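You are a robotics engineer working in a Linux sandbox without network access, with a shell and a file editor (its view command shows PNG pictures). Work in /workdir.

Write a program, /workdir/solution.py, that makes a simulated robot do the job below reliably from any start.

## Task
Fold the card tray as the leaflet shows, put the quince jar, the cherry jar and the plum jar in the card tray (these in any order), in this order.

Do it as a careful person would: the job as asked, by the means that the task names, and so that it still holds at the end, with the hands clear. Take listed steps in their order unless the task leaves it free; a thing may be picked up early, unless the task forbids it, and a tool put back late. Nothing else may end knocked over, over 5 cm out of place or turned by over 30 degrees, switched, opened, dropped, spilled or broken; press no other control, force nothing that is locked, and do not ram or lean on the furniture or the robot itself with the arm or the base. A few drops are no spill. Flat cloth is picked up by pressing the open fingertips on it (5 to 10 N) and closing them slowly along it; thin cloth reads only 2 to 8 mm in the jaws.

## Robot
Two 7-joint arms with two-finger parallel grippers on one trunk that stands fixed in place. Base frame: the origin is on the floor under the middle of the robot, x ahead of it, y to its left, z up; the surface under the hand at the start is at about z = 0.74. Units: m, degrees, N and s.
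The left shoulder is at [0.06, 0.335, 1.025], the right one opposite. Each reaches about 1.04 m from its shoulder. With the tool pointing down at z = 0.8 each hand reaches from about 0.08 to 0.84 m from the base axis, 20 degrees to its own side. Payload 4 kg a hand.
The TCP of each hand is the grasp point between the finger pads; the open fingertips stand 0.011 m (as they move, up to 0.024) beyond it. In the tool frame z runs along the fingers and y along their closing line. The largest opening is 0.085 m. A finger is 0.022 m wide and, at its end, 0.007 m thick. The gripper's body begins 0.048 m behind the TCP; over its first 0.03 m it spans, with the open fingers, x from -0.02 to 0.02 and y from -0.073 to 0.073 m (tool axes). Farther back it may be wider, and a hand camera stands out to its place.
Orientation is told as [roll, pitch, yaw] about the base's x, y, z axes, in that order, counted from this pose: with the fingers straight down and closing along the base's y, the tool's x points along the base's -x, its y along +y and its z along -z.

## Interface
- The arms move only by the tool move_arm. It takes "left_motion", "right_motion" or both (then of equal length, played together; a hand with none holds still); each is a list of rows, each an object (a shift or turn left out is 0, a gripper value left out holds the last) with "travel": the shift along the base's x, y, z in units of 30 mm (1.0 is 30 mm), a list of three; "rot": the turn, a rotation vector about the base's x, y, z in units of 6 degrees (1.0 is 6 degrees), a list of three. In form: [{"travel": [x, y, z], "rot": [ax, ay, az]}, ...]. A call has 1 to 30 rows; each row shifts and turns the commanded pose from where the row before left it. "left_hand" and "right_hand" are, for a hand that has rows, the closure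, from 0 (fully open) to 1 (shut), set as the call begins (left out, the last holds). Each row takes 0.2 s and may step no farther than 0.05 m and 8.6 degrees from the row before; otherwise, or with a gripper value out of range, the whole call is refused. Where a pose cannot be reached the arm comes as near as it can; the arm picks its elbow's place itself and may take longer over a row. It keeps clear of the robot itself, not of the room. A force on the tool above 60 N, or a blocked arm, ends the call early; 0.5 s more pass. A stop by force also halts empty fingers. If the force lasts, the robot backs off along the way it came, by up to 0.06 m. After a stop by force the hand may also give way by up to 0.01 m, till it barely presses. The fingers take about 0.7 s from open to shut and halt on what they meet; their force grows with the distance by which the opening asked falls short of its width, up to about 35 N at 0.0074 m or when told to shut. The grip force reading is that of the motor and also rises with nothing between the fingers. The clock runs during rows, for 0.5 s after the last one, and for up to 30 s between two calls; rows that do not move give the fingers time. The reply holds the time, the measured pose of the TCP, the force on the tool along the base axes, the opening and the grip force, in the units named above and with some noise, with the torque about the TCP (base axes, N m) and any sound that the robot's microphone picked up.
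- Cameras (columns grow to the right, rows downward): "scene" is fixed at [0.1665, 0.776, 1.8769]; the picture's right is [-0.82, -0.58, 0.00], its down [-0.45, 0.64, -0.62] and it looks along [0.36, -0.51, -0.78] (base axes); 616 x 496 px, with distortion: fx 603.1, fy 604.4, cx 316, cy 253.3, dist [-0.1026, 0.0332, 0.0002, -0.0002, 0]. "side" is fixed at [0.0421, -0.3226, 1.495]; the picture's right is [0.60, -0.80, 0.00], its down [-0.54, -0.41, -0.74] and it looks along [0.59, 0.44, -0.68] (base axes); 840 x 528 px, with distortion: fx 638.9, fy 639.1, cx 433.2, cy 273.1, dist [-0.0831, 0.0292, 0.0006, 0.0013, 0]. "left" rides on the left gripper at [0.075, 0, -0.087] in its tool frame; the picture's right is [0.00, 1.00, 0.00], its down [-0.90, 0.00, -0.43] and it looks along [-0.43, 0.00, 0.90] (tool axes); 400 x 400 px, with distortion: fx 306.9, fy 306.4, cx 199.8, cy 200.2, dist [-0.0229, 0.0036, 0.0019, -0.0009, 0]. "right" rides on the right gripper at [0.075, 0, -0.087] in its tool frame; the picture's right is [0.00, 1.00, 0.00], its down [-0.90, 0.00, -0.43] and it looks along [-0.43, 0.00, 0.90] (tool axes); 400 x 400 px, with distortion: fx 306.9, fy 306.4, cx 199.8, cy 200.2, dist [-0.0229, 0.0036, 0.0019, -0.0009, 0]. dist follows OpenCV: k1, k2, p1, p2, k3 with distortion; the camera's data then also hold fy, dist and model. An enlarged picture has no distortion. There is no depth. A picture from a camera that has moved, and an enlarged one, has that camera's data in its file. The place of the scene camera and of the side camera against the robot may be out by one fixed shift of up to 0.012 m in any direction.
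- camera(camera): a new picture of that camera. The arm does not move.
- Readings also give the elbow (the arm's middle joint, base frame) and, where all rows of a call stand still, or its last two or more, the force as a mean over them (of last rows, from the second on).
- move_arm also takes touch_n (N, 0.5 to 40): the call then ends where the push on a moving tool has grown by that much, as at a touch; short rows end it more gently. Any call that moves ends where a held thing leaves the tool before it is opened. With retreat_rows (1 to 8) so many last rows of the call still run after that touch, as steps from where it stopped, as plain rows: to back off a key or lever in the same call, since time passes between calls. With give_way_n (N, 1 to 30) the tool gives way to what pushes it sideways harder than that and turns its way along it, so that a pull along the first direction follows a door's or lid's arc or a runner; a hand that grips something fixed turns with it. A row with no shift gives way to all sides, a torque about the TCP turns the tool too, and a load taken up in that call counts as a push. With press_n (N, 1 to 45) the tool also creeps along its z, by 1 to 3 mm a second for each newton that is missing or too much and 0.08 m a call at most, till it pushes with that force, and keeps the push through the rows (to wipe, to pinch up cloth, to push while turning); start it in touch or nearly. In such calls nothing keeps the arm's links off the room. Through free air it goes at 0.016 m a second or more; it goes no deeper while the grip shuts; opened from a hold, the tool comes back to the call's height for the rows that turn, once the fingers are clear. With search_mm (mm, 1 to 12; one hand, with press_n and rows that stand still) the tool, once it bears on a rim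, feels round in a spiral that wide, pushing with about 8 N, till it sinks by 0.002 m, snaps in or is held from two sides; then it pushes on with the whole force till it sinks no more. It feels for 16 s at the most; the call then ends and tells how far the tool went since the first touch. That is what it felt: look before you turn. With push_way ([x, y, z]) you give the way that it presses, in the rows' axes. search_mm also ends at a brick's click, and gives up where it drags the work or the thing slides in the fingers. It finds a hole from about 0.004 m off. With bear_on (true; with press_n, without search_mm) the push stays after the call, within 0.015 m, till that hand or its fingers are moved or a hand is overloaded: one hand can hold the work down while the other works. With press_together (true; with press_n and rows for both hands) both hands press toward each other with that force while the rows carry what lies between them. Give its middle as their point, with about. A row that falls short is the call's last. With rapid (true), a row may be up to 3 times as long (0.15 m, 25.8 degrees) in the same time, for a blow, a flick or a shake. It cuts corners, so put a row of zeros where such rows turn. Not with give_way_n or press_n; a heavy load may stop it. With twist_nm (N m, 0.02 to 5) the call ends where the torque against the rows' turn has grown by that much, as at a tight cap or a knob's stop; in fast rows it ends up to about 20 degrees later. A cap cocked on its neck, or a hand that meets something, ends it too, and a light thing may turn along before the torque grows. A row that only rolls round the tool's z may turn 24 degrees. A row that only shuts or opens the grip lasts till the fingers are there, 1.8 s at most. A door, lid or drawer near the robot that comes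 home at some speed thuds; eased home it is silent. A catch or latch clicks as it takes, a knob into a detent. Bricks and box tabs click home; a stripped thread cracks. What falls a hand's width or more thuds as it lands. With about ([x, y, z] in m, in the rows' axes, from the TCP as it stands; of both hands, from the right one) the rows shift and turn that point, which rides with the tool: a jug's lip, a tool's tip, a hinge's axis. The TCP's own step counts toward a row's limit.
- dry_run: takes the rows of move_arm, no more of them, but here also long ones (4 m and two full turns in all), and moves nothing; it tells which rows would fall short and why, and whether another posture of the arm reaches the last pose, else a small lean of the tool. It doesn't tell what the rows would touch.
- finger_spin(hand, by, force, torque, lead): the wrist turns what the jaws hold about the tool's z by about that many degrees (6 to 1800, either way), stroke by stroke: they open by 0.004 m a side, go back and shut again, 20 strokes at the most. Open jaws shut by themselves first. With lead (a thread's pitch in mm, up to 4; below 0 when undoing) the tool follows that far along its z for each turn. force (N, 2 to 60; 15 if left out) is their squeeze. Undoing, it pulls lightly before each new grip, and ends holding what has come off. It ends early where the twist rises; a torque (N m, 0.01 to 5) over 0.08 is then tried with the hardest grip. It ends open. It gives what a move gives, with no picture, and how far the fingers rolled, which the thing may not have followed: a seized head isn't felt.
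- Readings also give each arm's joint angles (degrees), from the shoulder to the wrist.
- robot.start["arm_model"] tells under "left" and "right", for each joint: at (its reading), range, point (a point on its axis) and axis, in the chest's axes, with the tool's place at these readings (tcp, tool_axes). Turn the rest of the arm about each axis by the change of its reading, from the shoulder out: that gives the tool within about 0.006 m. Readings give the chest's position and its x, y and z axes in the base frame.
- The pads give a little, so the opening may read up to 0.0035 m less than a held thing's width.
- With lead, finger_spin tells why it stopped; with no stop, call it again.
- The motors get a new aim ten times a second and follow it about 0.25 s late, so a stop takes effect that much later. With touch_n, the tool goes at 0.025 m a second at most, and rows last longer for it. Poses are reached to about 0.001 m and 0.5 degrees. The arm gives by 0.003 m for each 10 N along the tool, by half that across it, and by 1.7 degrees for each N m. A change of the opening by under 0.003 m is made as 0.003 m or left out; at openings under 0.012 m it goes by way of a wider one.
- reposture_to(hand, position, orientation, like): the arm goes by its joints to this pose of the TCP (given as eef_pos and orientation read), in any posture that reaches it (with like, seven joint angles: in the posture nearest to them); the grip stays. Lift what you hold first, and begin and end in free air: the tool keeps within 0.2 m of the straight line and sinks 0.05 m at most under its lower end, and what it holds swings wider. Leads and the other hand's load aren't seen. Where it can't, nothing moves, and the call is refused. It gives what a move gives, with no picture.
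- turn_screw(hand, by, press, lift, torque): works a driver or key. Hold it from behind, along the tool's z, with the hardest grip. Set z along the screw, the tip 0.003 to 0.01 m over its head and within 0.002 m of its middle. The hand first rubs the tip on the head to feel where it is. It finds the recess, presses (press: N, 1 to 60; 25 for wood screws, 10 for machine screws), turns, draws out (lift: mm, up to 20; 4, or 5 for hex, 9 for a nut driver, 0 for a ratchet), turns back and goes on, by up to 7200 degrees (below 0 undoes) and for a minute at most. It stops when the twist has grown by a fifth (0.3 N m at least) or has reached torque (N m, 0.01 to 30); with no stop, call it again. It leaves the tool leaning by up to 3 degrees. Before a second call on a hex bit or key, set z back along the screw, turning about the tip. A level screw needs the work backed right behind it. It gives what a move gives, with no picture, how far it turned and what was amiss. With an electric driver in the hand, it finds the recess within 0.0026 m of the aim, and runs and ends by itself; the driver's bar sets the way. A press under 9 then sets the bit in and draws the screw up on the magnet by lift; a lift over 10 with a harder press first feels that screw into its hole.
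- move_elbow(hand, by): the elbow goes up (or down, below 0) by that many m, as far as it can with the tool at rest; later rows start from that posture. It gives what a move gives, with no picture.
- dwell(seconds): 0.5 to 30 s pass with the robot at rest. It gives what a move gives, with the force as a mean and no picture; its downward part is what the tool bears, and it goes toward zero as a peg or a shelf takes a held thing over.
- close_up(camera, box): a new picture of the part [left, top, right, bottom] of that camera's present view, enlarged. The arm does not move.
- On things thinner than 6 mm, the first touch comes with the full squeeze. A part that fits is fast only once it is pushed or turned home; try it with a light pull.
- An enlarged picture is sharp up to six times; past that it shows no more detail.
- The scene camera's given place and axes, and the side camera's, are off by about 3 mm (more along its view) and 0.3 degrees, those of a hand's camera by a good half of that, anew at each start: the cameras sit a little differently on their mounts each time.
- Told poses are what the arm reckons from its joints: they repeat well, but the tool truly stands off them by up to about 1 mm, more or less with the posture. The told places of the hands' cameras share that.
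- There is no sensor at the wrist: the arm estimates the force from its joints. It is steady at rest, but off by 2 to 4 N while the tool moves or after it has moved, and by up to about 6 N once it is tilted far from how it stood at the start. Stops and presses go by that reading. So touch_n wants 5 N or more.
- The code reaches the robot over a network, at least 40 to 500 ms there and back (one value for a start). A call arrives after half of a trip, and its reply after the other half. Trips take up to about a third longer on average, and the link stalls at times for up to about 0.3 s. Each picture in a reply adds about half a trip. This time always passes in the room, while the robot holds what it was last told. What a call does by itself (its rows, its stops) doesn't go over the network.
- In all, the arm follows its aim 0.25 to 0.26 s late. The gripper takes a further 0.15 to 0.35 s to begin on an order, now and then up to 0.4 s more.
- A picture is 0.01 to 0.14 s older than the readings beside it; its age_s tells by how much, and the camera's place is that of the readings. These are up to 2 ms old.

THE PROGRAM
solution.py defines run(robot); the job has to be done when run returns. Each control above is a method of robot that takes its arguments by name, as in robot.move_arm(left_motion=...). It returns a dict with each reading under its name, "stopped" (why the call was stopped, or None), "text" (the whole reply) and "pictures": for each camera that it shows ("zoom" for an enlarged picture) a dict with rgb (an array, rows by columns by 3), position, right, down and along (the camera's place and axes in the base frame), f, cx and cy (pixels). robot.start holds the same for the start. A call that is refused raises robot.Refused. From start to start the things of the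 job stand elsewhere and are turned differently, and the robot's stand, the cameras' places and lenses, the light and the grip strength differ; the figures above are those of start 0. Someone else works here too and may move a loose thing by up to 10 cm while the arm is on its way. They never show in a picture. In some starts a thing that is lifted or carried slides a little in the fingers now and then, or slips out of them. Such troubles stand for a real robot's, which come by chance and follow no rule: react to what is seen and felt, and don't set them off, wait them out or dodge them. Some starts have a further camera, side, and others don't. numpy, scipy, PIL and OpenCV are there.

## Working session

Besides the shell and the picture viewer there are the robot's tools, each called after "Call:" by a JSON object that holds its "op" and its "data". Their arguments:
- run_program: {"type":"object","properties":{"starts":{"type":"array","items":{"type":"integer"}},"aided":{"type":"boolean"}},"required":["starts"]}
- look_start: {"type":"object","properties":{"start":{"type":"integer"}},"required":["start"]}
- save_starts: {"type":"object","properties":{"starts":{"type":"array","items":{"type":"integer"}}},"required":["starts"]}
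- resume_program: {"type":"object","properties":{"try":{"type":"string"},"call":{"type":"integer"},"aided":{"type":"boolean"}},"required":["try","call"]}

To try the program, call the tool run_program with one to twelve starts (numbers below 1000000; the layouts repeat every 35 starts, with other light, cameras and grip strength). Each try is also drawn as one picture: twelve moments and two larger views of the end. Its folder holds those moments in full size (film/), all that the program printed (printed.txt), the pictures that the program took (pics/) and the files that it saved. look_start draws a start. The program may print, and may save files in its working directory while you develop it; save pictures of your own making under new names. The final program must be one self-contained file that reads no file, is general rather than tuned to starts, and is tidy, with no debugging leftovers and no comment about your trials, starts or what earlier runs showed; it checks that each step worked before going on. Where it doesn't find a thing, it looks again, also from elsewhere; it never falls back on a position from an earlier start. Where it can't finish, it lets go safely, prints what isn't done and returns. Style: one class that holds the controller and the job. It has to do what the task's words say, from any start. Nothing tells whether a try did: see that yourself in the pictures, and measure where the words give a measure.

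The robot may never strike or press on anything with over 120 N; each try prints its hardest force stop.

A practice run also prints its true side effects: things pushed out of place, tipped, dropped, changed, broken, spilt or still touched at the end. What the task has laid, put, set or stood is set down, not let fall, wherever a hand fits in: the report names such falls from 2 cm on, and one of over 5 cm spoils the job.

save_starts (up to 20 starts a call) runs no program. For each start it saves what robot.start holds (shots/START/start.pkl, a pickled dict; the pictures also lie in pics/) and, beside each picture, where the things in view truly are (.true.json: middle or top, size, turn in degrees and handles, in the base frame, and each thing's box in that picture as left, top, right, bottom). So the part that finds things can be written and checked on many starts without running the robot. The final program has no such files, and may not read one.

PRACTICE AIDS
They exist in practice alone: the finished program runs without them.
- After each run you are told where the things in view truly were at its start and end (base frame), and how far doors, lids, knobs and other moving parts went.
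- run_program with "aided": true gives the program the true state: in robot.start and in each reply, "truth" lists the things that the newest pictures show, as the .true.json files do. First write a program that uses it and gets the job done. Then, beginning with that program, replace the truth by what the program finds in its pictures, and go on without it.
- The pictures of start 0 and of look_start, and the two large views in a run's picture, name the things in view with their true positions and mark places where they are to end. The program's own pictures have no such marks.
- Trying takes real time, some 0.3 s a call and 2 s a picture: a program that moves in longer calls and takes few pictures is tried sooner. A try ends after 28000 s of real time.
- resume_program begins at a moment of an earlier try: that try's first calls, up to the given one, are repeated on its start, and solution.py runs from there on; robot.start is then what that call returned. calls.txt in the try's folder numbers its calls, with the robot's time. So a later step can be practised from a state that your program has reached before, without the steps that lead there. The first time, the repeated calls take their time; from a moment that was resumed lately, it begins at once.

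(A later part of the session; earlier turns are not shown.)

Call:
{"op": "run_program", "data": {"starts": [96,1,108,109,110,111], "aided": true}}

```text
start 96: the program ran to its end; ended at 948 s after 409 calls; force stops 0; side effects: none; picture: runs/092_start96/film.png
truly, at the start (base frame, m): card tray middle [0.596, 0.107, 0.741], turned 59.0 degrees; quince jar middle [0.542, 0.541, 0.776], turned -80.0 degrees; card tray inside top [0.593, 0.109, 0.743], turned 59.0 degrees; cherry jar middle [0.847, -0.142, 0.776], turned 117.0 degrees; plum jar middle [0.589, -0.257, 0.776], turned -164.0 degrees; card tray right back ear middle [0.591, 0.286, 0.741], turned to 0.0 degrees (shut 90.0, open 0.0); card tray right outer wall middle [0.676, 0.24, 0.741], turned to 0.0 degrees (shut 90.0, open 0.0); card tray right wall top middle [0.694, 0.27, 0.741], turned to 0.0 degrees (shut 90.0, open 0.0); card tray back wall middle [0.512, 0.158, 0.741], turned to 0.0 degrees (shut 90.0, open 0.0); card tray right inner wall middle [0.712, 0.299, 0.741], turned to 0.0 degrees (shut 90.0, open 0.0); card tray left inner wall middle [0.481, -0.085, 0.741], turned to 0.0 degrees (shut 90.0, open 0.0); card tray left wall top middle [0.498, -0.055, 0.741], turned to 0.0 degrees (shut 90.0, open 0.0); card tray left front ear middle [0.602, -0.071, 0.741], turned to 0.0 degrees (shut 90.0, open 0.0); card tray left outer wall middle [0.516, -0.026, 0.741], turned to 0.0 degrees (shut 90.0, open 0.0); card tray right front ear middle [0.757, 0.186, 0.741], turned to 0.0 degrees (shut 90.0, open 0.0); card tray left back ear middle [0.436, 0.029, 0.741], turned to 0.0 degrees (shut 90.0, open 0.0)
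truly, at the end (base frame, m): card tray middle [0.566, 0.07, 0.741], turned 90.0 degrees; quince jar middle [0.565, 0.14, 0.779], turned -50.0 degrees; card tray inside top [0.562, 0.07, 0.743], turned 90.0 degrees; cherry jar middle [0.568, 0.0, 0.779], turned 87.0 degrees; plum jar middle [0.567, 0.07, 0.779], turned 167.0 degrees; card tray right wall top middle [0.566, 0.19, 0.804], turned to 94.3 degrees (shut 90.0, open 0.0); card tray left wall top middle [0.565, -0.05, 0.804], turned to 92.5 degrees (shut 90.0, open 0.0); card tray left back ear middle [0.528, -0.05, 0.772], turned to 89.6 degrees (shut 90.0, open 0.0); card tray right outer wall middle [0.566, 0.194, 0.773], turned to 89.6 degrees (shut 90.0, open 0.0); card tray left outer wall middle [0.565, -0.053, 0.773], turned to 89.6 degrees (shut 90.0, open 0.0); card tray right inner wall middle [0.566, 0.187, 0.773], turned to 85.0 degrees (shut 90.0, open 0.0); card tray left inner wall middle [0.565, -0.046, 0.773], turned to 86.8 degrees (shut 90.0, open 0.0); card tray left front ear middle [0.602, -0.05, 0.772], turned to 89.6 degrees (shut 90.0, open 0.0); card tray right front ear middle [0.603, 0.19, 0.772], turned to 89.6 degrees (shut 90.0, open 0.0); card tray back wall middle [0.499, 0.071, 0.773], turned to 89.4 degrees (shut 90.0, open 0.0); card tray front wall middle [0.632, 0.07, 0.773], turned to 89.4 degrees (shut 90.0, open 0.0)
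truly, parts that move: card tray right back ear turns from 90 (shut) to 0 (open) degrees: 0 at the start, -0.9 to 129.8 on the way, 89.6 at the end; card tray right outer wall turns from 90 (shut) to 0 (open) degrees: 0 at the start, 0 to 90.4 on the way, 89.6 at the end; card tray right wall top turns from 90 (shut) to 0 (open) degrees: 0 at the start, -0.2 to 98.7 on the way, 94.3 at the end; card tray back wall turns from 90 (shut) to 0 (open) degrees: 0 at the start, 0 to 134.6 on the way, 89.4 at the end; card tray right inner wall turns from 90 (shut) to 0 (open) degrees: 0 at the start, 0 to 109.7 on the way, 85 at the end; card tray left inner wall turns from 90 (shut) to 0 (open) degrees: 0 at the start, 0 to 110 on the way, 86.8 at the end; card tray left wall top turns from 90 (shut) to 0 (open) degrees: 0 at the start, -0.5 to 99 on the way, 92.5 at the end; card tray left front ear turns from 90 (shut) to 0 (open) degrees: 0 at the start, -0.1 to 129.8 on the way, 89.6 at the end

start 1: the program ran to its end; ended at 890 s after 424 calls; force stops 0; side effects: none; picture: runs/092_start1/film.png
truly, at the start (base frame, m): card tray middle [0.614, -0.018, 0.741], turned 65.0 degrees; quince jar middle [0.593, 0.339, 0.776], turned 22.0 degrees; card tray inside top [0.61, -0.016, 0.743], turned 65.0 degrees; cherry jar middle [0.619, -0.319, 0.776], turned -16.0 degrees; plum jar middle [0.749, -0.3, 0.776], turned 88.0 degrees; card tray right back ear middle [0.59, 0.159, 0.741], turned to 0.0 degrees (shut 90.0, open 0.0); card tray left inner wall middle [0.518, -0.22, 0.741], turned to 0.0 degrees (shut 90.0, open 0.0); card tray left wall top middle [0.532, -0.189, 0.741], turned to 0.0 degrees (shut 90.0, open 0.0); card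 tray back wall middle [0.525, 0.024, 0.741], turned to 0.0 degrees (shut 90.0, open 0.0); card tray left outer wall middle [0.547, -0.158, 0.741], turned to 0.0 degrees (shut 90.0, open 0.0); card tray right outer wall middle [0.68, 0.123, 0.741], turned to 0.0 degrees (shut 90.0, open 0.0); card tray left back ear middle [0.462, -0.112, 0.741], turned to 0.0 degrees (shut 90.0, open 0.0); card tray right wall top middle [0.695, 0.154, 0.741], turned to 0.0 degrees (shut 90.0, open 0.0); card tray left front ear middle [0.637, -0.194, 0.741], turned to 0.0 degrees (shut 90.0, open 0.0); card tray right inner wall middle [0.709, 0.185, 0.741], turned to 0.0 degrees (shut 90.0, open 0.0); card tray right front ear middle [0.765, 0.077, 0.741], turned to 0.0 degrees (shut 90.0, open 0.0)
truly, at the end (base frame, m): card tray middle [0.568, 0.07, 0.741], turned 91.0 degrees; quince jar middle [0.568, 0.142, 0.779], turned 52.0 degrees; card tray inside top [0.564, 0.07, 0.743], turned 91.0 degrees; cherry jar middle [0.57, -0.004, 0.779], turned -45.0 degrees; plum jar middle [0.571, 0.068, 0.779], turned 62.0 degrees; card tray left wall top middle [0.569, -0.05, 0.804], turned to 92.5 degrees (shut 90.0, open 0.0); card tray right wall top middle [0.567, 0.191, 0.804], turned to 94.5 degrees (shut 90.0, open 0.0); card tray left back ear middle [0.533, -0.05, 0.772], turned to 89.6 degrees (shut 90.0, open 0.0); card tray left outer wall middle [0.569, -0.053, 0.773], turned to 89.6 degrees (shut 90.0, open 0.0); card tray right back ear middle [0.53, 0.19, 0.772], turned to 89.6 degrees (shut 90.0, open 0.0); card tray right outer wall middle [0.566, 0.194, 0.773], turned to 89.6 degrees (shut 90.0, open 0.0); card tray left inner wall middle [0.569, -0.046, 0.773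], turned to 86.9 degrees (shut 90.0, open 0.0); card tray right inner wall middle [0.567, 0.187, 0.773], turned to 84.8 degrees (shut 90.0, open 0.0); card tray left front ear middle [0.606, -0.049, 0.772], turned to 89.6 degrees (shut 90.0, open 0.0); card tray right front ear middle [0.603, 0.191, 0.772], turned to 89.6 degrees (shut 90.0, open 0.0); card tray back wall middle [0.501, 0.07, 0.773], turned to 89.4 degrees (shut 90.0, open 0.0)
truly, parts that move: card tray right back ear turns from 90 (shut) to 0 (open) degrees: 0 at the start, 0 to 130 on the way, 89.6 at the end; card tray left inner wall turns from 90 (shut) to 0 (open) degrees: 0 at the start, 0 to 109.8 on the way, 86.9 at the end; card tray left wall top turns from 90 (shut) to 0 (open) degrees: 0 at the start, -0.3 to 99.2 on the way, 92.5 at the end; card tray back wall turns from 90 (shut) to 0 (open) degrees: 0 at the start, 0 to 133.9 on the way, 89.4 at the end; card tray left outer wall turns from 90 (shut) to 0 (open) degrees: 0 at the start, 0 to 91.2 on the way, 89.6 at the end; card tray right outer wall turns from 90 (shut) to 0 (open) degrees: 0 at the start, 0 to 90.4 on the way, 89.6 at the end; card tray left back ear turns from 90 (shut) to 0 (open) degrees: 0 at the start, 0 to 131.6 on the way, 89.6 at the end; card tray right wall top turns from 90 (shut) to 0 (open) degrees: 0 at the start, -0.3 to 98.9 on the way, 94.5 at the end

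start 108: the program ran to its end; ended at 892 s after 406 calls; force stops 0; side effects: none; picture: runs/092_start108/film.png
truly, at the start (base frame, m): card tray middle [0.646, -0.155, 0.741], turned -78.0 degrees; quince jar middle [0.518, 0.135, 0.776], turned -6.0 degrees; card tray inside top [0.65, -0.154, 0.743], turned -78.0 degrees; cherry jar middle [0.581, -0.517, 0.776], turned -112.0 degrees; plum jar middle [0.737, -0.451, 0.776], turned 128.0 degrees; card tray right front ear middle [0.583, -0.321, 0.741], turned to 0.0 degrees (shut 90.0, open 0.0); card tray right wall top middle [0.686, -0.34, 0.741], turned to 0.0 degrees (shut 90.0, open 0.0); card tray right inner wall middle [0.693, -0.374, 0.741], turned to 0.0 degrees (shut 90.0, open 0.0); card tray right outer wall middle [0.678, -0.306, 0.741], turned to 0.0 degrees (shut 90.0, open 0.0); card tray front wall middle [0.55, -0.175, 0.741], turned to 0.0 degrees (shut 90.0, open 0.0); card tray left inner wall middle [0.6, 0.065, 0.741], turned to 0.0 degrees (shut 90.0, open 0.0); card tray left wall top middle [0.607, 0.031, 0.741], turned to 0.0 degrees (shut 90.0, open 0.0); card tray left front ear middle [0.521, -0.028, 0.741], turned to 0.0 degrees (shut 90.0, open 0.0); card tray left outer wall middle [0.614, -0.003, 0.741], turned to 0.0 degrees (shut 90.0, open 0.0); card tray right back ear middle [0.772, -0.281, 0.741], turned to 0.0 degrees (shut 90.0, open 0.0); card tray left back ear middle [0.71, 0.012, 0.741], turned to 0.0 degrees (shut 90.0, open 0.0)
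truly, at the end (base frame, m): card tray middle [0.567, 0.069, 0.741], turned -90.0 degrees; quince jar middle [0.569, 0.14, 0.779], turned 32.0 degrees; card tray inside top [0.571, 0.069, 0.743], turned -90.0 degrees; cherry jar middle [0.57, -0.001, 0.779], turned -141.0 degrees; plum jar middle [0.569, 0.068, 0.779], turned 99.0 degrees; card tray right wall top middle [0.568, -0.052, 0.804], turned to 91.8 degrees (shut 90.0, open 0.0); card tray left wall top middle [0.567, 0.189, 0.804], turned to 93.7 degrees (shut 90.0, open 0.0); card tray left front ear middle [0.53, 0.189, 0.772], turned to 89.6 degrees (shut 90.0, open 0.0); card tray right front ear middle [0.531, -0.052, 0.772], turned to 89.6 degrees (shut 90.0, open 0.0); card tray right outer wall middle [0.568, -0.055, 0.773], turned to 89.6 degrees (shut 90.0, open 0.0); card tray left outer wall middle [0.567, 0.192, 0.773], turned to 89.6 degrees (shut 90.0, open 0.0); card tray right inner wall middle [0.568, -0.048, 0.773], turned to 87.5 degrees (shut 90.0, open 0.0); card tray left inner wall middle [0.567, 0.185, 0.773], turned to 85.6 degrees (shut 90.0, open 0.0); card tray right back ear middle [0.605, -0.051, 0.772], turned to 89.6 degrees (shut 90.0, open 0.0); card tray left back ear middle [0.604, 0.189, 0.772], turned to 89.6 degrees (shut 90.0, open 0.0); card tray front wall middle [0.501, 0.068, 0.773], turned to 89.3 degrees (shut 90.0, open 0.0)
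truly, parts that move: card tray right front ear turns from 90 (shut) to 0 (open) degrees: 0 at the start, 0 to 129 on the way, 89.6 at the end; card tray right wall top turns from 90 (shut) to 0 (open) degrees: 0 at the start, -0.4 to 99.3 on the way, 91.8 at the end; card tray right inner wall turns from 90 (shut) to 0 (open) degrees: 0 at the start, 0 to 106.9 on the way, 87.5 at the end; card tray right outer wall turns from 90 (shut) to 0 (open) degrees: 0 at the start, 0 to 90.5 on the way, 89.6 at the end; card tray front wall turns from 90 (shut) to 0 (open) degrees: 0 at the start, 0 to 133.5 on the way, 89.3 at the end; card tray left inner wall turns from 90 (shut) to 0 (open) degrees: 0 at the start, 0 to 109.4 on the way, 85.6 at the end; card tray left wall top turns from 90 (shut) to 0 (open) degrees: 0 at the start, 0 to 98.9 on the way, 93.7 at the end; card tray left front ear turns from 90 (shut) to 0 (open) degrees: 0 at the start, 0 to 130.8 on the way, 89.6 at the end

start 109: the program ran to its end; ended at 821 s after 421 calls; force stops 0; side effects: none; picture: runs/092_start109/film.png
truly, at the start (base frame, m): card tray middle [0.65, -0.044, 0.741], turned 82.0 degrees; quince jar middle [0.625, 0.313, 0.776], turned 97.0 degrees; card tray inside top [0.646, -0.043, 0.743], turned 82.0 degrees; cherry jar middle [0.544, -0.328, 0.776], turned 52.0 degrees; plum jar middle [0.769, -0.277, 0.776], turned -91.0 degrees; card tray right back ear middle [0.576, 0.119, 0.741], turned to 0.0 degrees (shut 90.0, open 0.0); card tray left inner wall middle [0.617, -0.265, 0.741], turned to 0.0 degrees (shut 90.0, open 0.0); card tray left wall top middle [0.622, -0.231, 0.741], turned to 0.0 degrees (shut 90.0, open 0.0);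 card tray left back ear middle [0.532, -0.178, 0.741], turned to 0.0 degrees (shut 90.0, open 0.0); card tray right inner wall middle [0.683, 0.178, 0.741], turned to 0.0 degrees (shut 90.0, open 0.0); card tray left outer wall middle [0.627, -0.197, 0.741], turned to 0.0 degrees (shut 90.0, open 0.0); card tray right wall top middle [0.678, 0.144, 0.741], turned to 0.0 degrees (shut 90.0, open 0.0); card tray right outer wall middle [0.672, 0.11, 0.741], turned to 0.0 degrees (shut 90.0, open 0.0); card tray back wall middle [0.552, -0.029, 0.741], turned to 0.0 degrees (shut 90.0, open 0.0); card tray left front ear middle [0.723, -0.206, 0.741], turned to 0.0 degrees (shut 90.0, open 0.0); card tray right front ear middle [0.767, 0.09, 0.741], turned to 0.0 degrees (shut 90.0, open 0.0)
truly, at the end (base frame, m): card tray middle [0.519, 0.069, 0.741], turned 89.0 degrees; quince jar middle [0.523, 0.139, 0.779], turned 147.0 degrees; card tray inside top [0.515, 0.069, 0.743], turned 89.0 degrees; cherry jar middle [0.522, 0.072, 0.779], turned 23.0 degrees; plum jar middle [0.523, -0.002, 0.779], turned -121.0 degrees; card tray left wall top middle [0.518, -0.051, 0.804], turned to 94.0 degrees (shut 90.0, open 0.0); card tray right wall top middle [0.521, 0.19, 0.804], turned to 93.9 degrees (shut 90.0, open 0.0); card tray left back ear middle [0.481, -0.05, 0.772], turned to 89.6 degrees (shut 90.0, open 0.0); card tray right back ear middle [0.484, 0.19, 0.772], turned to 89.6 degrees (shut 90.0, open 0.0); card tray left outer wall middle [0.518, -0.054, 0.773], turned to 89.6 degrees (shut 90.0, open 0.0); card tray right outer wall middle [0.521, 0.193, 0.773], turned to 89.6 degrees (shut 90.0, open 0.0); card tray left inner wall middle [0.518, -0.047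, 0.773], turned to 85.3 degrees (shut 90.0, open 0.0); card tray right inner wall middle [0.521, 0.186, 0.773], turned to 85.4 degrees (shut 90.0, open 0.0); card tray left front ear middle [0.554, -0.051, 0.772], turned to 89.6 degrees (shut 90.0, open 0.0); card tray right front ear middle [0.557, 0.189, 0.772], turned to 89.6 degrees (shut 90.0, open 0.0); card tray back wall middle [0.453, 0.07, 0.773], turned to 89.5 degrees (shut 90.0, open 0.0)
truly, parts that move: card tray right back ear turns from 90 (shut) to 0 (open) degrees: 0 at the start, 0 to 129.3 on the way, 89.6 at the end; card tray left inner wall turns from 90 (shut) to 0 (open) degrees: 0 at the start, 0 to 107.6 on the way, 85.3 at the end; card tray left wall top turns from 90 (shut) to 0 (open) degrees: 0 at the start, 0 to 99.2 on the way, 94 at the end; card tray left back ear turns from 90 (shut) to 0 (open) degrees: 0 at the start, 0 to 129 on the way, 89.6 at the end; card tray right inner wall turns from 90 (shut) to 0 (open) degrees: 0 at the start, 0 to 109.7 on the way, 85.4 at the end; card tray left outer wall turns from 90 (shut) to 0 (open) degrees: 0 at the start, 0 to 91.5 on the way, 89.6 at the end; card tray right wall top turns from 90 (shut) to 0 (open) degrees: 0 at the start, -0.3 to 98.7 on the way, 93.9 at the end; card tray right outer wall turns from 90 (shut) to 0 (open) degrees: 0 at the start, 0 to 91.6 on the way, 89.6 at the end

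start 110: the program ran to its end; ended at 844 s after 404 calls; force stops 0; side effects: none; picture: runs/092_start110/film.png
truly, at the start (base frame, m): card tray middle [0.536, 0.052, 0.741], turned 59.0 degrees; quince jar middle [0.668, 0.397, 0.776], turned -146.0 degrees; card tray inside top [0.533, 0.054, 0.743], turned 59.0 degrees; cherry jar middle [0.65, -0.385, 0.776], turned -118.0 degrees; plum jar middle [0.477, -0.305, 0.776], turned 45.0 degrees; card tray left front ear middle [0.543, -0.126, 0.741], turned to 0.0 degrees (shut 90.0, open 0.0); card tray left inner wall middle [0.422, -0.141, 0.741], turned to 0.0 degrees (shut 90.0, open 0.0); card tray left wall top middle [0.44, -0.112, 0.741], turned to 0.0 degrees (shut 90.0, open 0.0); card tray left outer wall middle [0.457, -0.082, 0.741], turned to 0.0 degrees (shut 90.0, open 0.0); card tray right back ear middle [0.529, 0.23, 0.741], turned to 0.0 degrees (shut 90.0, open 0.0); card tray right outer wall middle [0.615, 0.185, 0.741], turned to 0.0 degrees (shut 90.0, open 0.0); card tray back wall middle [0.452, 0.102, 0.741], turned to 0.0 degrees (shut 90.0, open 0.0); card tray right wall top middle [0.633, 0.215, 0.741], turned to 0.0 degrees (shut 90.0, open 0.0); card tray right inner wall middle [0.65, 0.245, 0.741], turned to 0.0 degrees (shut 90.0, open 0.0); card tray left back ear middle [0.377, -0.028, 0.741], turned to 0.0 degrees (shut 90.0, open 0.0); card tray front wall middle [0.621, 0.002, 0.741], turned to 0.0 degrees (shut 90.0, open 0.0)
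truly, at the end (base frame, m): card tray middle [0.471, 0.072, 0.741], turned 89.0 degrees; quince jar middle [0.475, 0.143, 0.779], turned -117.0 degrees; card tray inside top [0.467, 0.072, 0.743], turned 89.0 degrees; cherry jar middle [0.47, -0.002, 0.779], turned -149.0 degrees; plum jar middle [0.473, 0.074, 0.779], turned 13.0 degrees; card tray left wall top middle [0.468, -0.048, 0.804], turned to 94.8 degrees (shut 90.0, open 0.0); card tray right wall top middle [0.474, 0.192, 0.804], turned to 92.6 degrees (shut 90.0, open 0.0); card tray left back ear middle [0.431, -0.047, 0.772], turned to 89.6 degrees (shut 90.0, open 0.0); card tray left outer wall middle [0.468, -0.052, 0.773], turned to 89.6 degrees (shut 90.0, open 0.0); card tray right back ear middle [0.437, 0.193, 0.772], turned to 89.6 degrees (shut 90.0, open 0.0); card tray right outer wall middle [0.474, 0.195, 0.773], turned to 89.6 degrees (shut 90.0, open 0.0); card tray left inner wall middle [0.468, -0.045, 0.773], turned to 84.5 degrees (shut 90.0, open 0.0); card tray right inner wall middle [0.474, 0.188, 0.773], turned to 86.8 degrees (shut 90.0, open 0.0); card tray left front ear middle [0.505, -0.049, 0.772], turned to 89.6 degrees (shut 90.0, open 0.0); card tray right front ear middle [0.511, 0.191, 0.772], turned to 89.6 degrees (shut 90.0, open 0.0); card tray back wall middle [0.404, 0.073, 0.773], turned to 89.4 degrees (shut 90.0, open 0.0)
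truly, parts that move: card tray left front ear turns from 90 (shut) to 0 (open) degrees: 0 at the start, -0.8 to 132.5 on the way, 89.6 at the end; card tray left inner wall turns from 90 (shut) to 0 (open) degrees: 0 at the start, 0 to 104.3 on the way, 84.5 at the end; card tray left wall top turns from 90 (shut) to 0 (open) degrees: 0 at the start, 0 to 99.5 on the way, 94.8 at the end; card tray left outer wall turns from 90 (shut) to 0 (open) degrees: 0 at the start, 0 to 91 on the way, 89.6 at the end; card tray right back ear turns from 90 (shut) to 0 (open) degrees: 0 at the start, 0 to 129.7 on the way, 89.6 at the end; card tray right outer wall turns from 90 (shut) to 0 (open) degrees: 0 at the start, 0 to 90.7 on the way, 89.6 at the end; card tray back wall turns from 90 (shut) to 0 (open) degrees: 0 at the start, 0 to 133.3 on the way, 89.4 at the end; card tray right wall top turns from 90 (shut) to 0 (open) degrees: 0 at the start, 0 to 98.6 on the way, 92.6 at the end

start 111: the program ran to its end; ended at 913 s after 397 calls; force stops 0; side effects: none; picture: runs/092_start111/film.png
truly, at the start (base frame, m): card tray middle [0.53, -0.079, 0.741], turned -95.0 degrees; quince jar middle [0.368, 0.153, 0.776], turned 95.0 degrees; card tray inside top [0.534, -0.079, 0.743], turned -95.0 degrees; cherry jar middle [0.365, -0.442, 0.776], turned 163.0 degrees; plum jar middle [0.649, -0.503, 0.776], turned -61.0 degrees; card tray front wall middle [0.432, -0.07, 0.741], turned to 0.0 degrees (shut 90.0, open 0.0); card tray left front ear middle [0.447, 0.079, 0.741], turned to 0.0 degrees (shut 90.0, open 0.0); card tray right inner wall middle [0.509, -0.302, 0.741], turned to 0.0 degrees (shut 90.0, open 0.0); card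 tray right wall top middle [0.512, -0.268, 0.741], turned to 0.0 degrees (shut 90.0, open 0.0); card tray left outer wall middle [0.544, 0.075, 0.741], turned to 0.0 degrees (shut 90.0, open 0.0); card tray left wall top middle [0.547, 0.11, 0.741], turned to 0.0 degrees (shut 90.0, open 0.0); card tray right outer wall middle [0.515, -0.233, 0.741], turned to 0.0 degrees (shut 90.0, open 0.0); card tray right front ear middle [0.42, -0.219, 0.741], turned to 0.0 degrees (shut 90.0, open 0.0); card tray left inner wall middle [0.55, 0.144, 0.741], turned to 0.0 degrees (shut 90.0, open 0.0); card tray right back ear middle [0.612, -0.237, 0.741], turned to 0.0 degrees (shut 90.0, open 0.0); card tray back wall middle [0.627, -0.088, 0.741], turned to 0.0 degrees (shut 90.0, open 0.0)
truly, at the end (base frame, m): card tray middle [0.421, 0.069, 0.741], turned -91.0 degrees; quince jar middle [0.425, 0.141, 0.779], turned 119.0 degrees; card tray inside top [0.425, 0.069, 0.743], turned -91.0 degrees; cherry jar middle [0.424, 0.071, 0.779], turned 132.0 degrees; plum jar middle [0.423, -0.003, 0.779], turned -93.0 degrees; card tray right wall top middle [0.419, -0.051, 0.804], turned to 93.9 degrees (shut 90.0, open 0.0); card tray left wall top middle [0.424, 0.189, 0.804], turned to 92.1 degrees (shut 90.0, open 0.0); card tray right front ear middle [0.382, -0.05, 0.772], turned to 89.6 degrees (shut 90.0, open 0.0); card tray left front ear middle [0.387, 0.19, 0.772], turned to 89.6 degrees (shut 90.0, open 0.0); card tray right outer wall middle [0.419, -0.054, 0.773], turned to 89.6 degrees (shut 90.0, open 0.0); card tray left outer wall middle [0.424, 0.193, 0.773], turned to 89.6 degrees (shut 90.0, open 0.0); card tray right inner wall middle [0.419, -0.047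, 0.773], turned to 85.5 degrees (shut 90.0, open 0.0); card tray left inner wall middle [0.424, 0.186, 0.773], turned to 87.2 degrees (shut 90.0, open 0.0); card tray left back ear middle [0.461, 0.188, 0.772], turned to 89.6 degrees (shut 90.0, open 0.0); card tray right back ear middle [0.456, -0.052, 0.772], turned to 89.6 degrees (shut 90.0, open 0.0); card tray front wall middle [0.354, 0.071, 0.773], turned to 89.3 degrees (shut 90.0, open 0.0)
truly, parts that move: card tray front wall turns from 90 (shut) to 0 (open) degrees: 0 at the start, 0 to 133.7 on the way, 89.3 at the end; card tray left front ear turns from 90 (shut) to 0 (open) degrees: 0 at the start, 0 to 130.1 on the way, 89.6 at the end; card tray right inner wall turns from 90 (shut) to 0 (open) degrees: 0 at the start, 0 to 109.9 on the way, 85.5 at the end; card tray right wall top turns from 90 (shut) to 0 (open) degrees: 0 at the start, 0 to 99.6 on the way, 93.9 at the end; card tray left outer wall turns from 90 (shut) to 0 (open) degrees: 0 at the start, 0 to 90.5 on the way, 89.6 at the end; card tray left wall top turns from 90 (shut) to 0 (open) degrees: 0 at the start, -0.3 to 98.8 on the way, 92.1 at the end; card tray right outer wall turns from 90 (shut) to 0 (open) degrees: 0 at the start, 0 to 91.9 on the way, 89.6 at the end; card tray right front ear turns from 90 (shut) to 0 (open) degrees: 0 at the start, 0 to 131.2 on the way, 89.6 at the end
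```

```bash
cd /workdir; grep -E "^(FAIL|MOVED|JARERR)|FIT False" runs/092*/log.txt | cut -c1-170
```

```text
runs/092_start1/log.txt:JARERR 1 cherry [ 618.4 -358.9] [ 618. -363.   36.]
runs/092_start109/log.txt:MOVED 15 quince jar [0.625, 0.313, 0.776] [0.571, 0.29, 0.776] 97.0 112.0
runs/092_start109/log.txt:MOVED 17 quince jar [0.57, 0.29, 0.776] [0.542, 0.277, 0.776] 112.0 117.0
runs/092_start110/log.txt:JARERR 1 plum [ 474.3 -300.9] [ 477. -305.   36.]
runs/092_start110/log.txt:JARERR 1 plum [ 472.3 -361. ] [ 474. -365.   36.]
runs/092_start111/log.txt:MOVED 17 quince jar [0.368, 0.153, 0.776] [0.425, 0.17, 0.776] 95.0 92.0
```

```bash
cd /workdir && ls && cat dev/build.sh && cat dev/res.sh && cat dev/drops1.py && wc -l src/*.py
```

```text
__pycache__
brief
dev
geo.py
last.sh
lg
lg.sh
pics
rl
runs
rw
shots
solution.py
src
start0
view
#!/bin/bash
# build.sh [wrapper.py]  -> solution.py
cd /workdir; cat src/[0-9]*.py > solution.py
[ -n "$1" ] && cat dev/wrap.py dev/$1 >> solution.py
python3 -m py_compile solution.py
#!/bin/bash
# res.sh RUN CALL [wrapper] -> solution.py resuming from the state saved at that STEP
cd /workdir; dev/build.sh ${3:-resume.py}; D=$(ls -d runs/$1*|head -1)
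python3 - "$D" "$2" <<'P'
import sys,pickle,base64,zlib
f=open(sys.argv[1]+'/state.pkl','rb')
while True:
    n,st,d=pickle.load(f)
    if n==int(sys.argv[2]): break
print('resume at',n,st)
open('solution.py','a').write(f"\nimport base64,zlib\nSAVED=pickle.loads(zlib.decompress(base64.b64decode({base64.b64encode(zlib.compress(pickle.dumps((n,d)))) !r})))\n")
P
class Dropper(DevJob):
    """practice only: lets jars fall at chosen places to exercise the recovery"""
    def load_jar(s,name):
        if not s.plan or name in s.dropped or s.fallen: return DevJob.load_jar(s,name)
        across,along,height,tilt,yaw=s.plan.pop(0); s.dropped.add(name)
        hand=s.hand_for(s.jars[name]); s.stand_by(OTHER[hand]); berth=s.free_berth(name); s.take_jar(hand,name)
        p,R=s.aim[hand]; q,R1=s.tool(hand,across,SIDE[hand]*(berth+along),GRIP_HEIGHT+94-24.7,yaw=yaw)
        R2=R1@turn('y',-tilt)
        s.carry(hand,(p+[0,0,94],R),(q,R1),(q,R2),(q+[0,0,height-94],R2))
        s.carrying=None; s.go(hand,width=75,pause=3); s.carrying=hand; s.go(hand,(s.aim[hand][0]+[0,0,40],R2)); s.carrying=None
        raise RuntimeError('practice drop')
def run(robot):
    j=Dropper(robot); n,d=SAVED; j.__dict__.update(d); j.note(robot.start); j.robot.n=n
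    j.state.update({k:90.0 for k in ORDER}); j.plan=list(PLAN); j.dropped=set(); j.run()
PLAN=[(260,-150,30,55,90),(10,0,94,35,90)]
   88 src/00_head.py
  130 src/20_arms.py
  455 src/30_vision.py
  291 src/40_fold.py
  291 src/50_jars.py
  147 src/60_job.py
 1402 total
```

```bash
cd /workdir && cat src/00_head.py src/20_arms.py
```

```text
"""Fold a roll-end card tray from its flat blank and stand three jars in it.

Lengths are millimetres and angles degrees. Places are given in the base frame's x and y, with
heights counted from the table. The tray's own axes run across it (away from the robot) and
along it; each hand works at the end on its own side. "near" and "far" are -1 and 1 across.

The card springs back, so each crease is bent well past square while the other hand holds the
blank down. A jointed model of the blank, fitted to the hand cameras' pictures, tells where the
blank lies and how far each crease stands.
"""
import itertools
import re
from collections import Counter

import cv2
import numpy as np
from scipy import ndimage
from scipy.spatial.transform import Rotation

SIDE = {"left": 1, "right": -1}
OTHER = {"left": "right", "right": "left"}
NEAR, FAR = -1, 1
TABLE_TOP = np.array([0.0, 0.0, 740.0])

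TOOL_DOWN = np.diag([-1.0, 1.0, -1.0])
FULL_OPEN, NARROW_OPEN = 85.0, 66.0
WRIST_TO_TIP = 335.0
WRIST_REACH = 712.0
EASY_POSTURE = [-10, 28, -45, 82, 20, 80, 100]
JOINT_STIFFNESS = np.array([1500, 1000, 900, 1600, 400, 400, 1500])
HAND_OUTLINE = np.array([(x, side * y, z) for side in (1, -1) for x, y, z in
                         ((11, 52, 0), (-11, 52, 0), (0, 73, -70), (-53, 25, -110), (97, 25, -110), (-35, 35, -230))])

CARD = 2.8
WALL_CREASE, WALL_HEIGHT, EAR_CREASE = 66.5, 63.5, 120.0
OUTER_CREASE, TOP_CREASE, INNER_CREASE, FLAP_END = 123.3, 186.3, 193.1, 254.0
CREASES = ("wall", "ear", "outer", "top", "inner")
EAR_OUTLINE = [(127.7, 120), (126.3, 155), (112, 181.5), (69.7, 181.5), (69.7, 120)]
# The outer, top and inner creases of a rolled end: shut, or sprung open by more or less.
ROLLED_SHAPES = [(90.0, 90.0, 90.0), (88.0, 58.0, 85.0), (48.0, 48.0, 66.0), (48.0, 48.0, 46.0), (48.0, 48.0, 26.0)]
WORK_FROM_EDGE, WORK_ASIDE = 116.0, 70.0

JAR_RADIUS, JAR_HEIGHT, LID_RADIUS, GRIP_HEIGHT = 27.0, 72.0, 24.0, 48.0
JAR_PITCH = 70.0
JARS = ("quince", "cherry", "plum")
# A lying jar from above, as bands of (weight of strong colour, span toward the lid, span from the axis).
LYING_PATTERN = [(1.0, (27.5, 35.5), (0, 22)), (0.8, (-28, 19), (0, 21)), (-0.9, (21.5, 25.5), (10, 26)),
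                 (-0.5, (-36, 40), (26, 33)), (-0.3, (39, 46), (0, 26)), (-0.3, (-42, -34), (0, 26))]

MAP_CELL = 2.0
MAP = np.stack(np.meshgrid(np.arange(200, 1000, MAP_CELL), np.arange(-800, 800, MAP_CELL), indexing="ij"), -1)


def turn(axis, angle):
    return Rotation.from_euler(axis, angle, degrees=True).as_matrix()


def cos_sin(angle):
    return np.cos(np.radians(angle)), np.sin(np.radians(angle))


class TrayJob:
    def __init__(self, robot):
        self.robot = robot
        self.reply = robot.start
        self.aim = {hand: self.pose(hand) for hand in SIDE}
        self.clicks = 0
        self.holds = {}
        self.held_at = None
        self.carrying = None
        self.taken_from = None
        self.table_colour = {}
        self.panels = self.blank_panels()
        self.state = {name: 0.0 for panel in self.panels for _, _, name in panel["hinges"]}
        self.state.update({name: 0.0 for name in ("x", "y", "yaw")})
        self.state.update({("mount", hand, index): 0.0 for hand in SIDE for index in range(6)})
        self.jars = {}
        self.fallen = set()
        self.loaded_jars = set()
        self.locked = set()
        self.tries = Counter()
        self.allowed_misfit = 0.02
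        self.lost = True
        self.calibrated = False
        self.table_edge = None
        self.clearance = None
        self.bare = None

    # ------------------------------------------------------------------ arms

    def pose(self, hand):
        """The measured TCP pose as (position, rotation)."""
        angles = self.reply[hand + "_orientation"]
        return np.array(self.reply[hand + "_eef_pos"]) * 1000 - TABLE_TOP, turn("xyz", angles) @ TOOL_DOWN

    def opening(self, hand):
        return self.reply[hand + "_grip_width"] * 1000

    def force(self, hand):
        return np.array(self.reply[hand + "_contact_force"])

    @staticmethod
    def finger_length(width):
        """How far the fingertips stand beyond the TCP at this opening."""
        return np.interp(width, [0, 20, 40, 60, 75, 85], [24.7, 24.4, 22.7, 19.2, 15.2, 11.7])

    def tip_at(self, point, rotation, width=0.0, offset=0.0):
        """The TCP pose that puts the fingertips, or a point offset along their closing line, there."""
        return np.asarray(point) - rotation @ [0, offset, self.finger_length(width)], rotation

    def loaded(self, hand, pose, push, width=0.0):
        """The pose to command so that the yielding arm stands at this pose while it pushes so."""
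        model = self.robot.start["arm_model"][hand]
        changes = np.radians(np.array(self.reply[hand + "_joint angles"]) - model["at"])
        spin, shift, points, axes = np.eye(3), np.zeros(3), [], []
        for point, axis, change in zip(np.array(model["point"]), np.array(model["axis"]), changes):
            points.append(spin @ point + shift)
            axes.append(spin @ axis)
            joint = Rotation.from_rotvec(axis * change).as_matrix()
            spin, shift = spin @ joint, shift + spin @ (point - joint @ point)
        arms = spin @ model["tcp"] + shift - np.array(points)
        jacobian = np.vstack([np.cross(axes, arms).T, np.transpose(axes)])
        position, rotation = pose
        along, force = rotation[:, 2], -np.asarray(push, float)
        torque = np.cross(along * self.finger_length(width) / 1000, force)
        give = jacobian @ (jacobian.T @ np.r_[force, torque] / JOINT_STIFFNESS)
        sag = give[:3] * 1000 + 0.11 * force + 0.15 * along * (along @ force)
        return position - sag, Rotation.from_rotvec(-give[3:] - 0.008 * torque).as_matrix() @ rotation

    @staticmethod
    def subdivide(start, waypoints, step):
        """Poses from start through the waypoints, close enough together to be one row each."""
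        route = []
        for goal in waypoints:
            shift = goal[0] - start[0]
            spin = Rotation.from_matrix(goal[1] @ start[1].T).as_rotvec()
            count = int(np.ceil(max(np.linalg.norm(shift) / step, np.degrees(np.linalg.norm(spin)) / 8, 1)))
            for part in np.arange(1, count + 1) / count:
                route.append((start[0] + shift * part, Rotation.from_rotvec(spin * part).as_matrix() @ start[1]))
            start = goal
        return route

    def listen(self, reply):
        """Count the clicks of tabs going home that this reply tells of."""
        self.clicks += " ".join(re.findall(r"heard:.*", reply["text"])).count("click")
        return reply

    def send(self, routes, widths, touch):
        """One move_arm call along these routes; returns why it stopped, if it did."""
        call = {} if touch is None else {"touch_n": touch}
        for hand, route in routes.items():
            rows = []
            for position, rotation in route:
                spin = Rotation.from_matrix(rotation @ self.aim[hand][1].T).as_rotvec()
                rows.append({"travel": ((position - self.aim[hand][0]) / 30).tolist(),
                             "rot": (np.degrees(spin) / 6).tolist()})
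                self.aim[hand] = position, rotation
            call[hand + "_motion"] = rows
            if hand in widths:
                call[hand + "_hand"] = float(np.clip(1 - widths[hand] / FULL_OPEN, 0, 1))
        self.reply = self.listen(self.robot.move_arm(**call))
        if self.reply["stopped"]:
            self.settle(*SIDE)
        for hand in routes:
            if hand + " hand out of reach" in self.reply["text"]:
                self.settle(hand)
                raise RuntimeError(f"the {hand} hand fell short of a pose")
        return self.reply["stopped"]

    def move(self, paths, step=40.0, widths=None, pause=0, touch=None):
        """Lead the hands through their waypoints together; True if a touch ended the move.

        A stop lets both arms go slack. Where it only means that springy card has left the
        fingers, the move goes on and the other hand takes up its hold again.
        """
        widths = widths or {}
        paths = {**{hand: [self.aim[hand]] for hand in widths}, **paths}
        before = dict(self.aim)
        routes = {hand: self.subdivide(self.aim[hand], path, step) for hand, path in paths.items()}
        length = max(map(len, routes.values())) + pause
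        routes = {hand: route + route[-1:] * (length - len(route)) for hand, route in routes.items()}
        for _ in range(length + 5):
            stop = self.send({hand: route[:30] for hand, route in routes.items()}, widths, touch)
            if not stop:
                routes = {hand: route[30:] for hand, route in routes.items()}
                if not any(routes.values()):
                    return False
            elif "left the tool" in stop and not self.carrying:
                row = re.search(r"row (\d+)", stop)
                done = min(int(row.group(1)) if row else 30, max(map(len, routes.values()))) - 1
                rest = {hand: routes[hand][done:] if hand in routes else [before[hand]] for hand in SIDE}
                routes = {hand: self.subdivide(self.aim[hand], path, 45) for hand, path in rest.items()}
                length = max(map(len, routes.values())) + 1
                routes = {hand: route + route[-1:] * (length - len(route)) for hand, route in routes.items()}
            elif touch is not None and "as much as was asked" in stop:
                return True
            else:
                raise RuntimeError("a move was stopped: " + stop)
        raise RuntimeError("a move kept being stopped")

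    def go(self, hand, *waypoints, step=40.0, width=None, pause=0, touch=None):
        widths = None if width is None else {hand: width}
        return self.move({hand: list(waypoints)} if waypoints else {}, step, widths, pause, touch)

    def take_posture(self):
        """Bring both arms, elbows out, to the posture in which the wrists have most room to turn."""
        for hand in sorted(SIDE, key=lambda hand: SIDE[hand] * self.aim[hand][0][1]):
            position = self.upright(hand, 470, SIDE[hand] * 280, 280, 45)[0]
            self.rise(hand, height=240)
            self.reply = self.robot.reposture_to(hand=hand, position=((position + TABLE_TOP) / 1000).tolist(),
                                                 orientation=[0, 0, SIDE[hand] * 45], like=EASY_POSTURE)
            self.settle(hand)

    def settle(self, *hands):
        """Take the measured poses of hands that bear no load as the commanded ones."""
        for hand in hands:
            self.aim[hand] = self.pose(hand)
```

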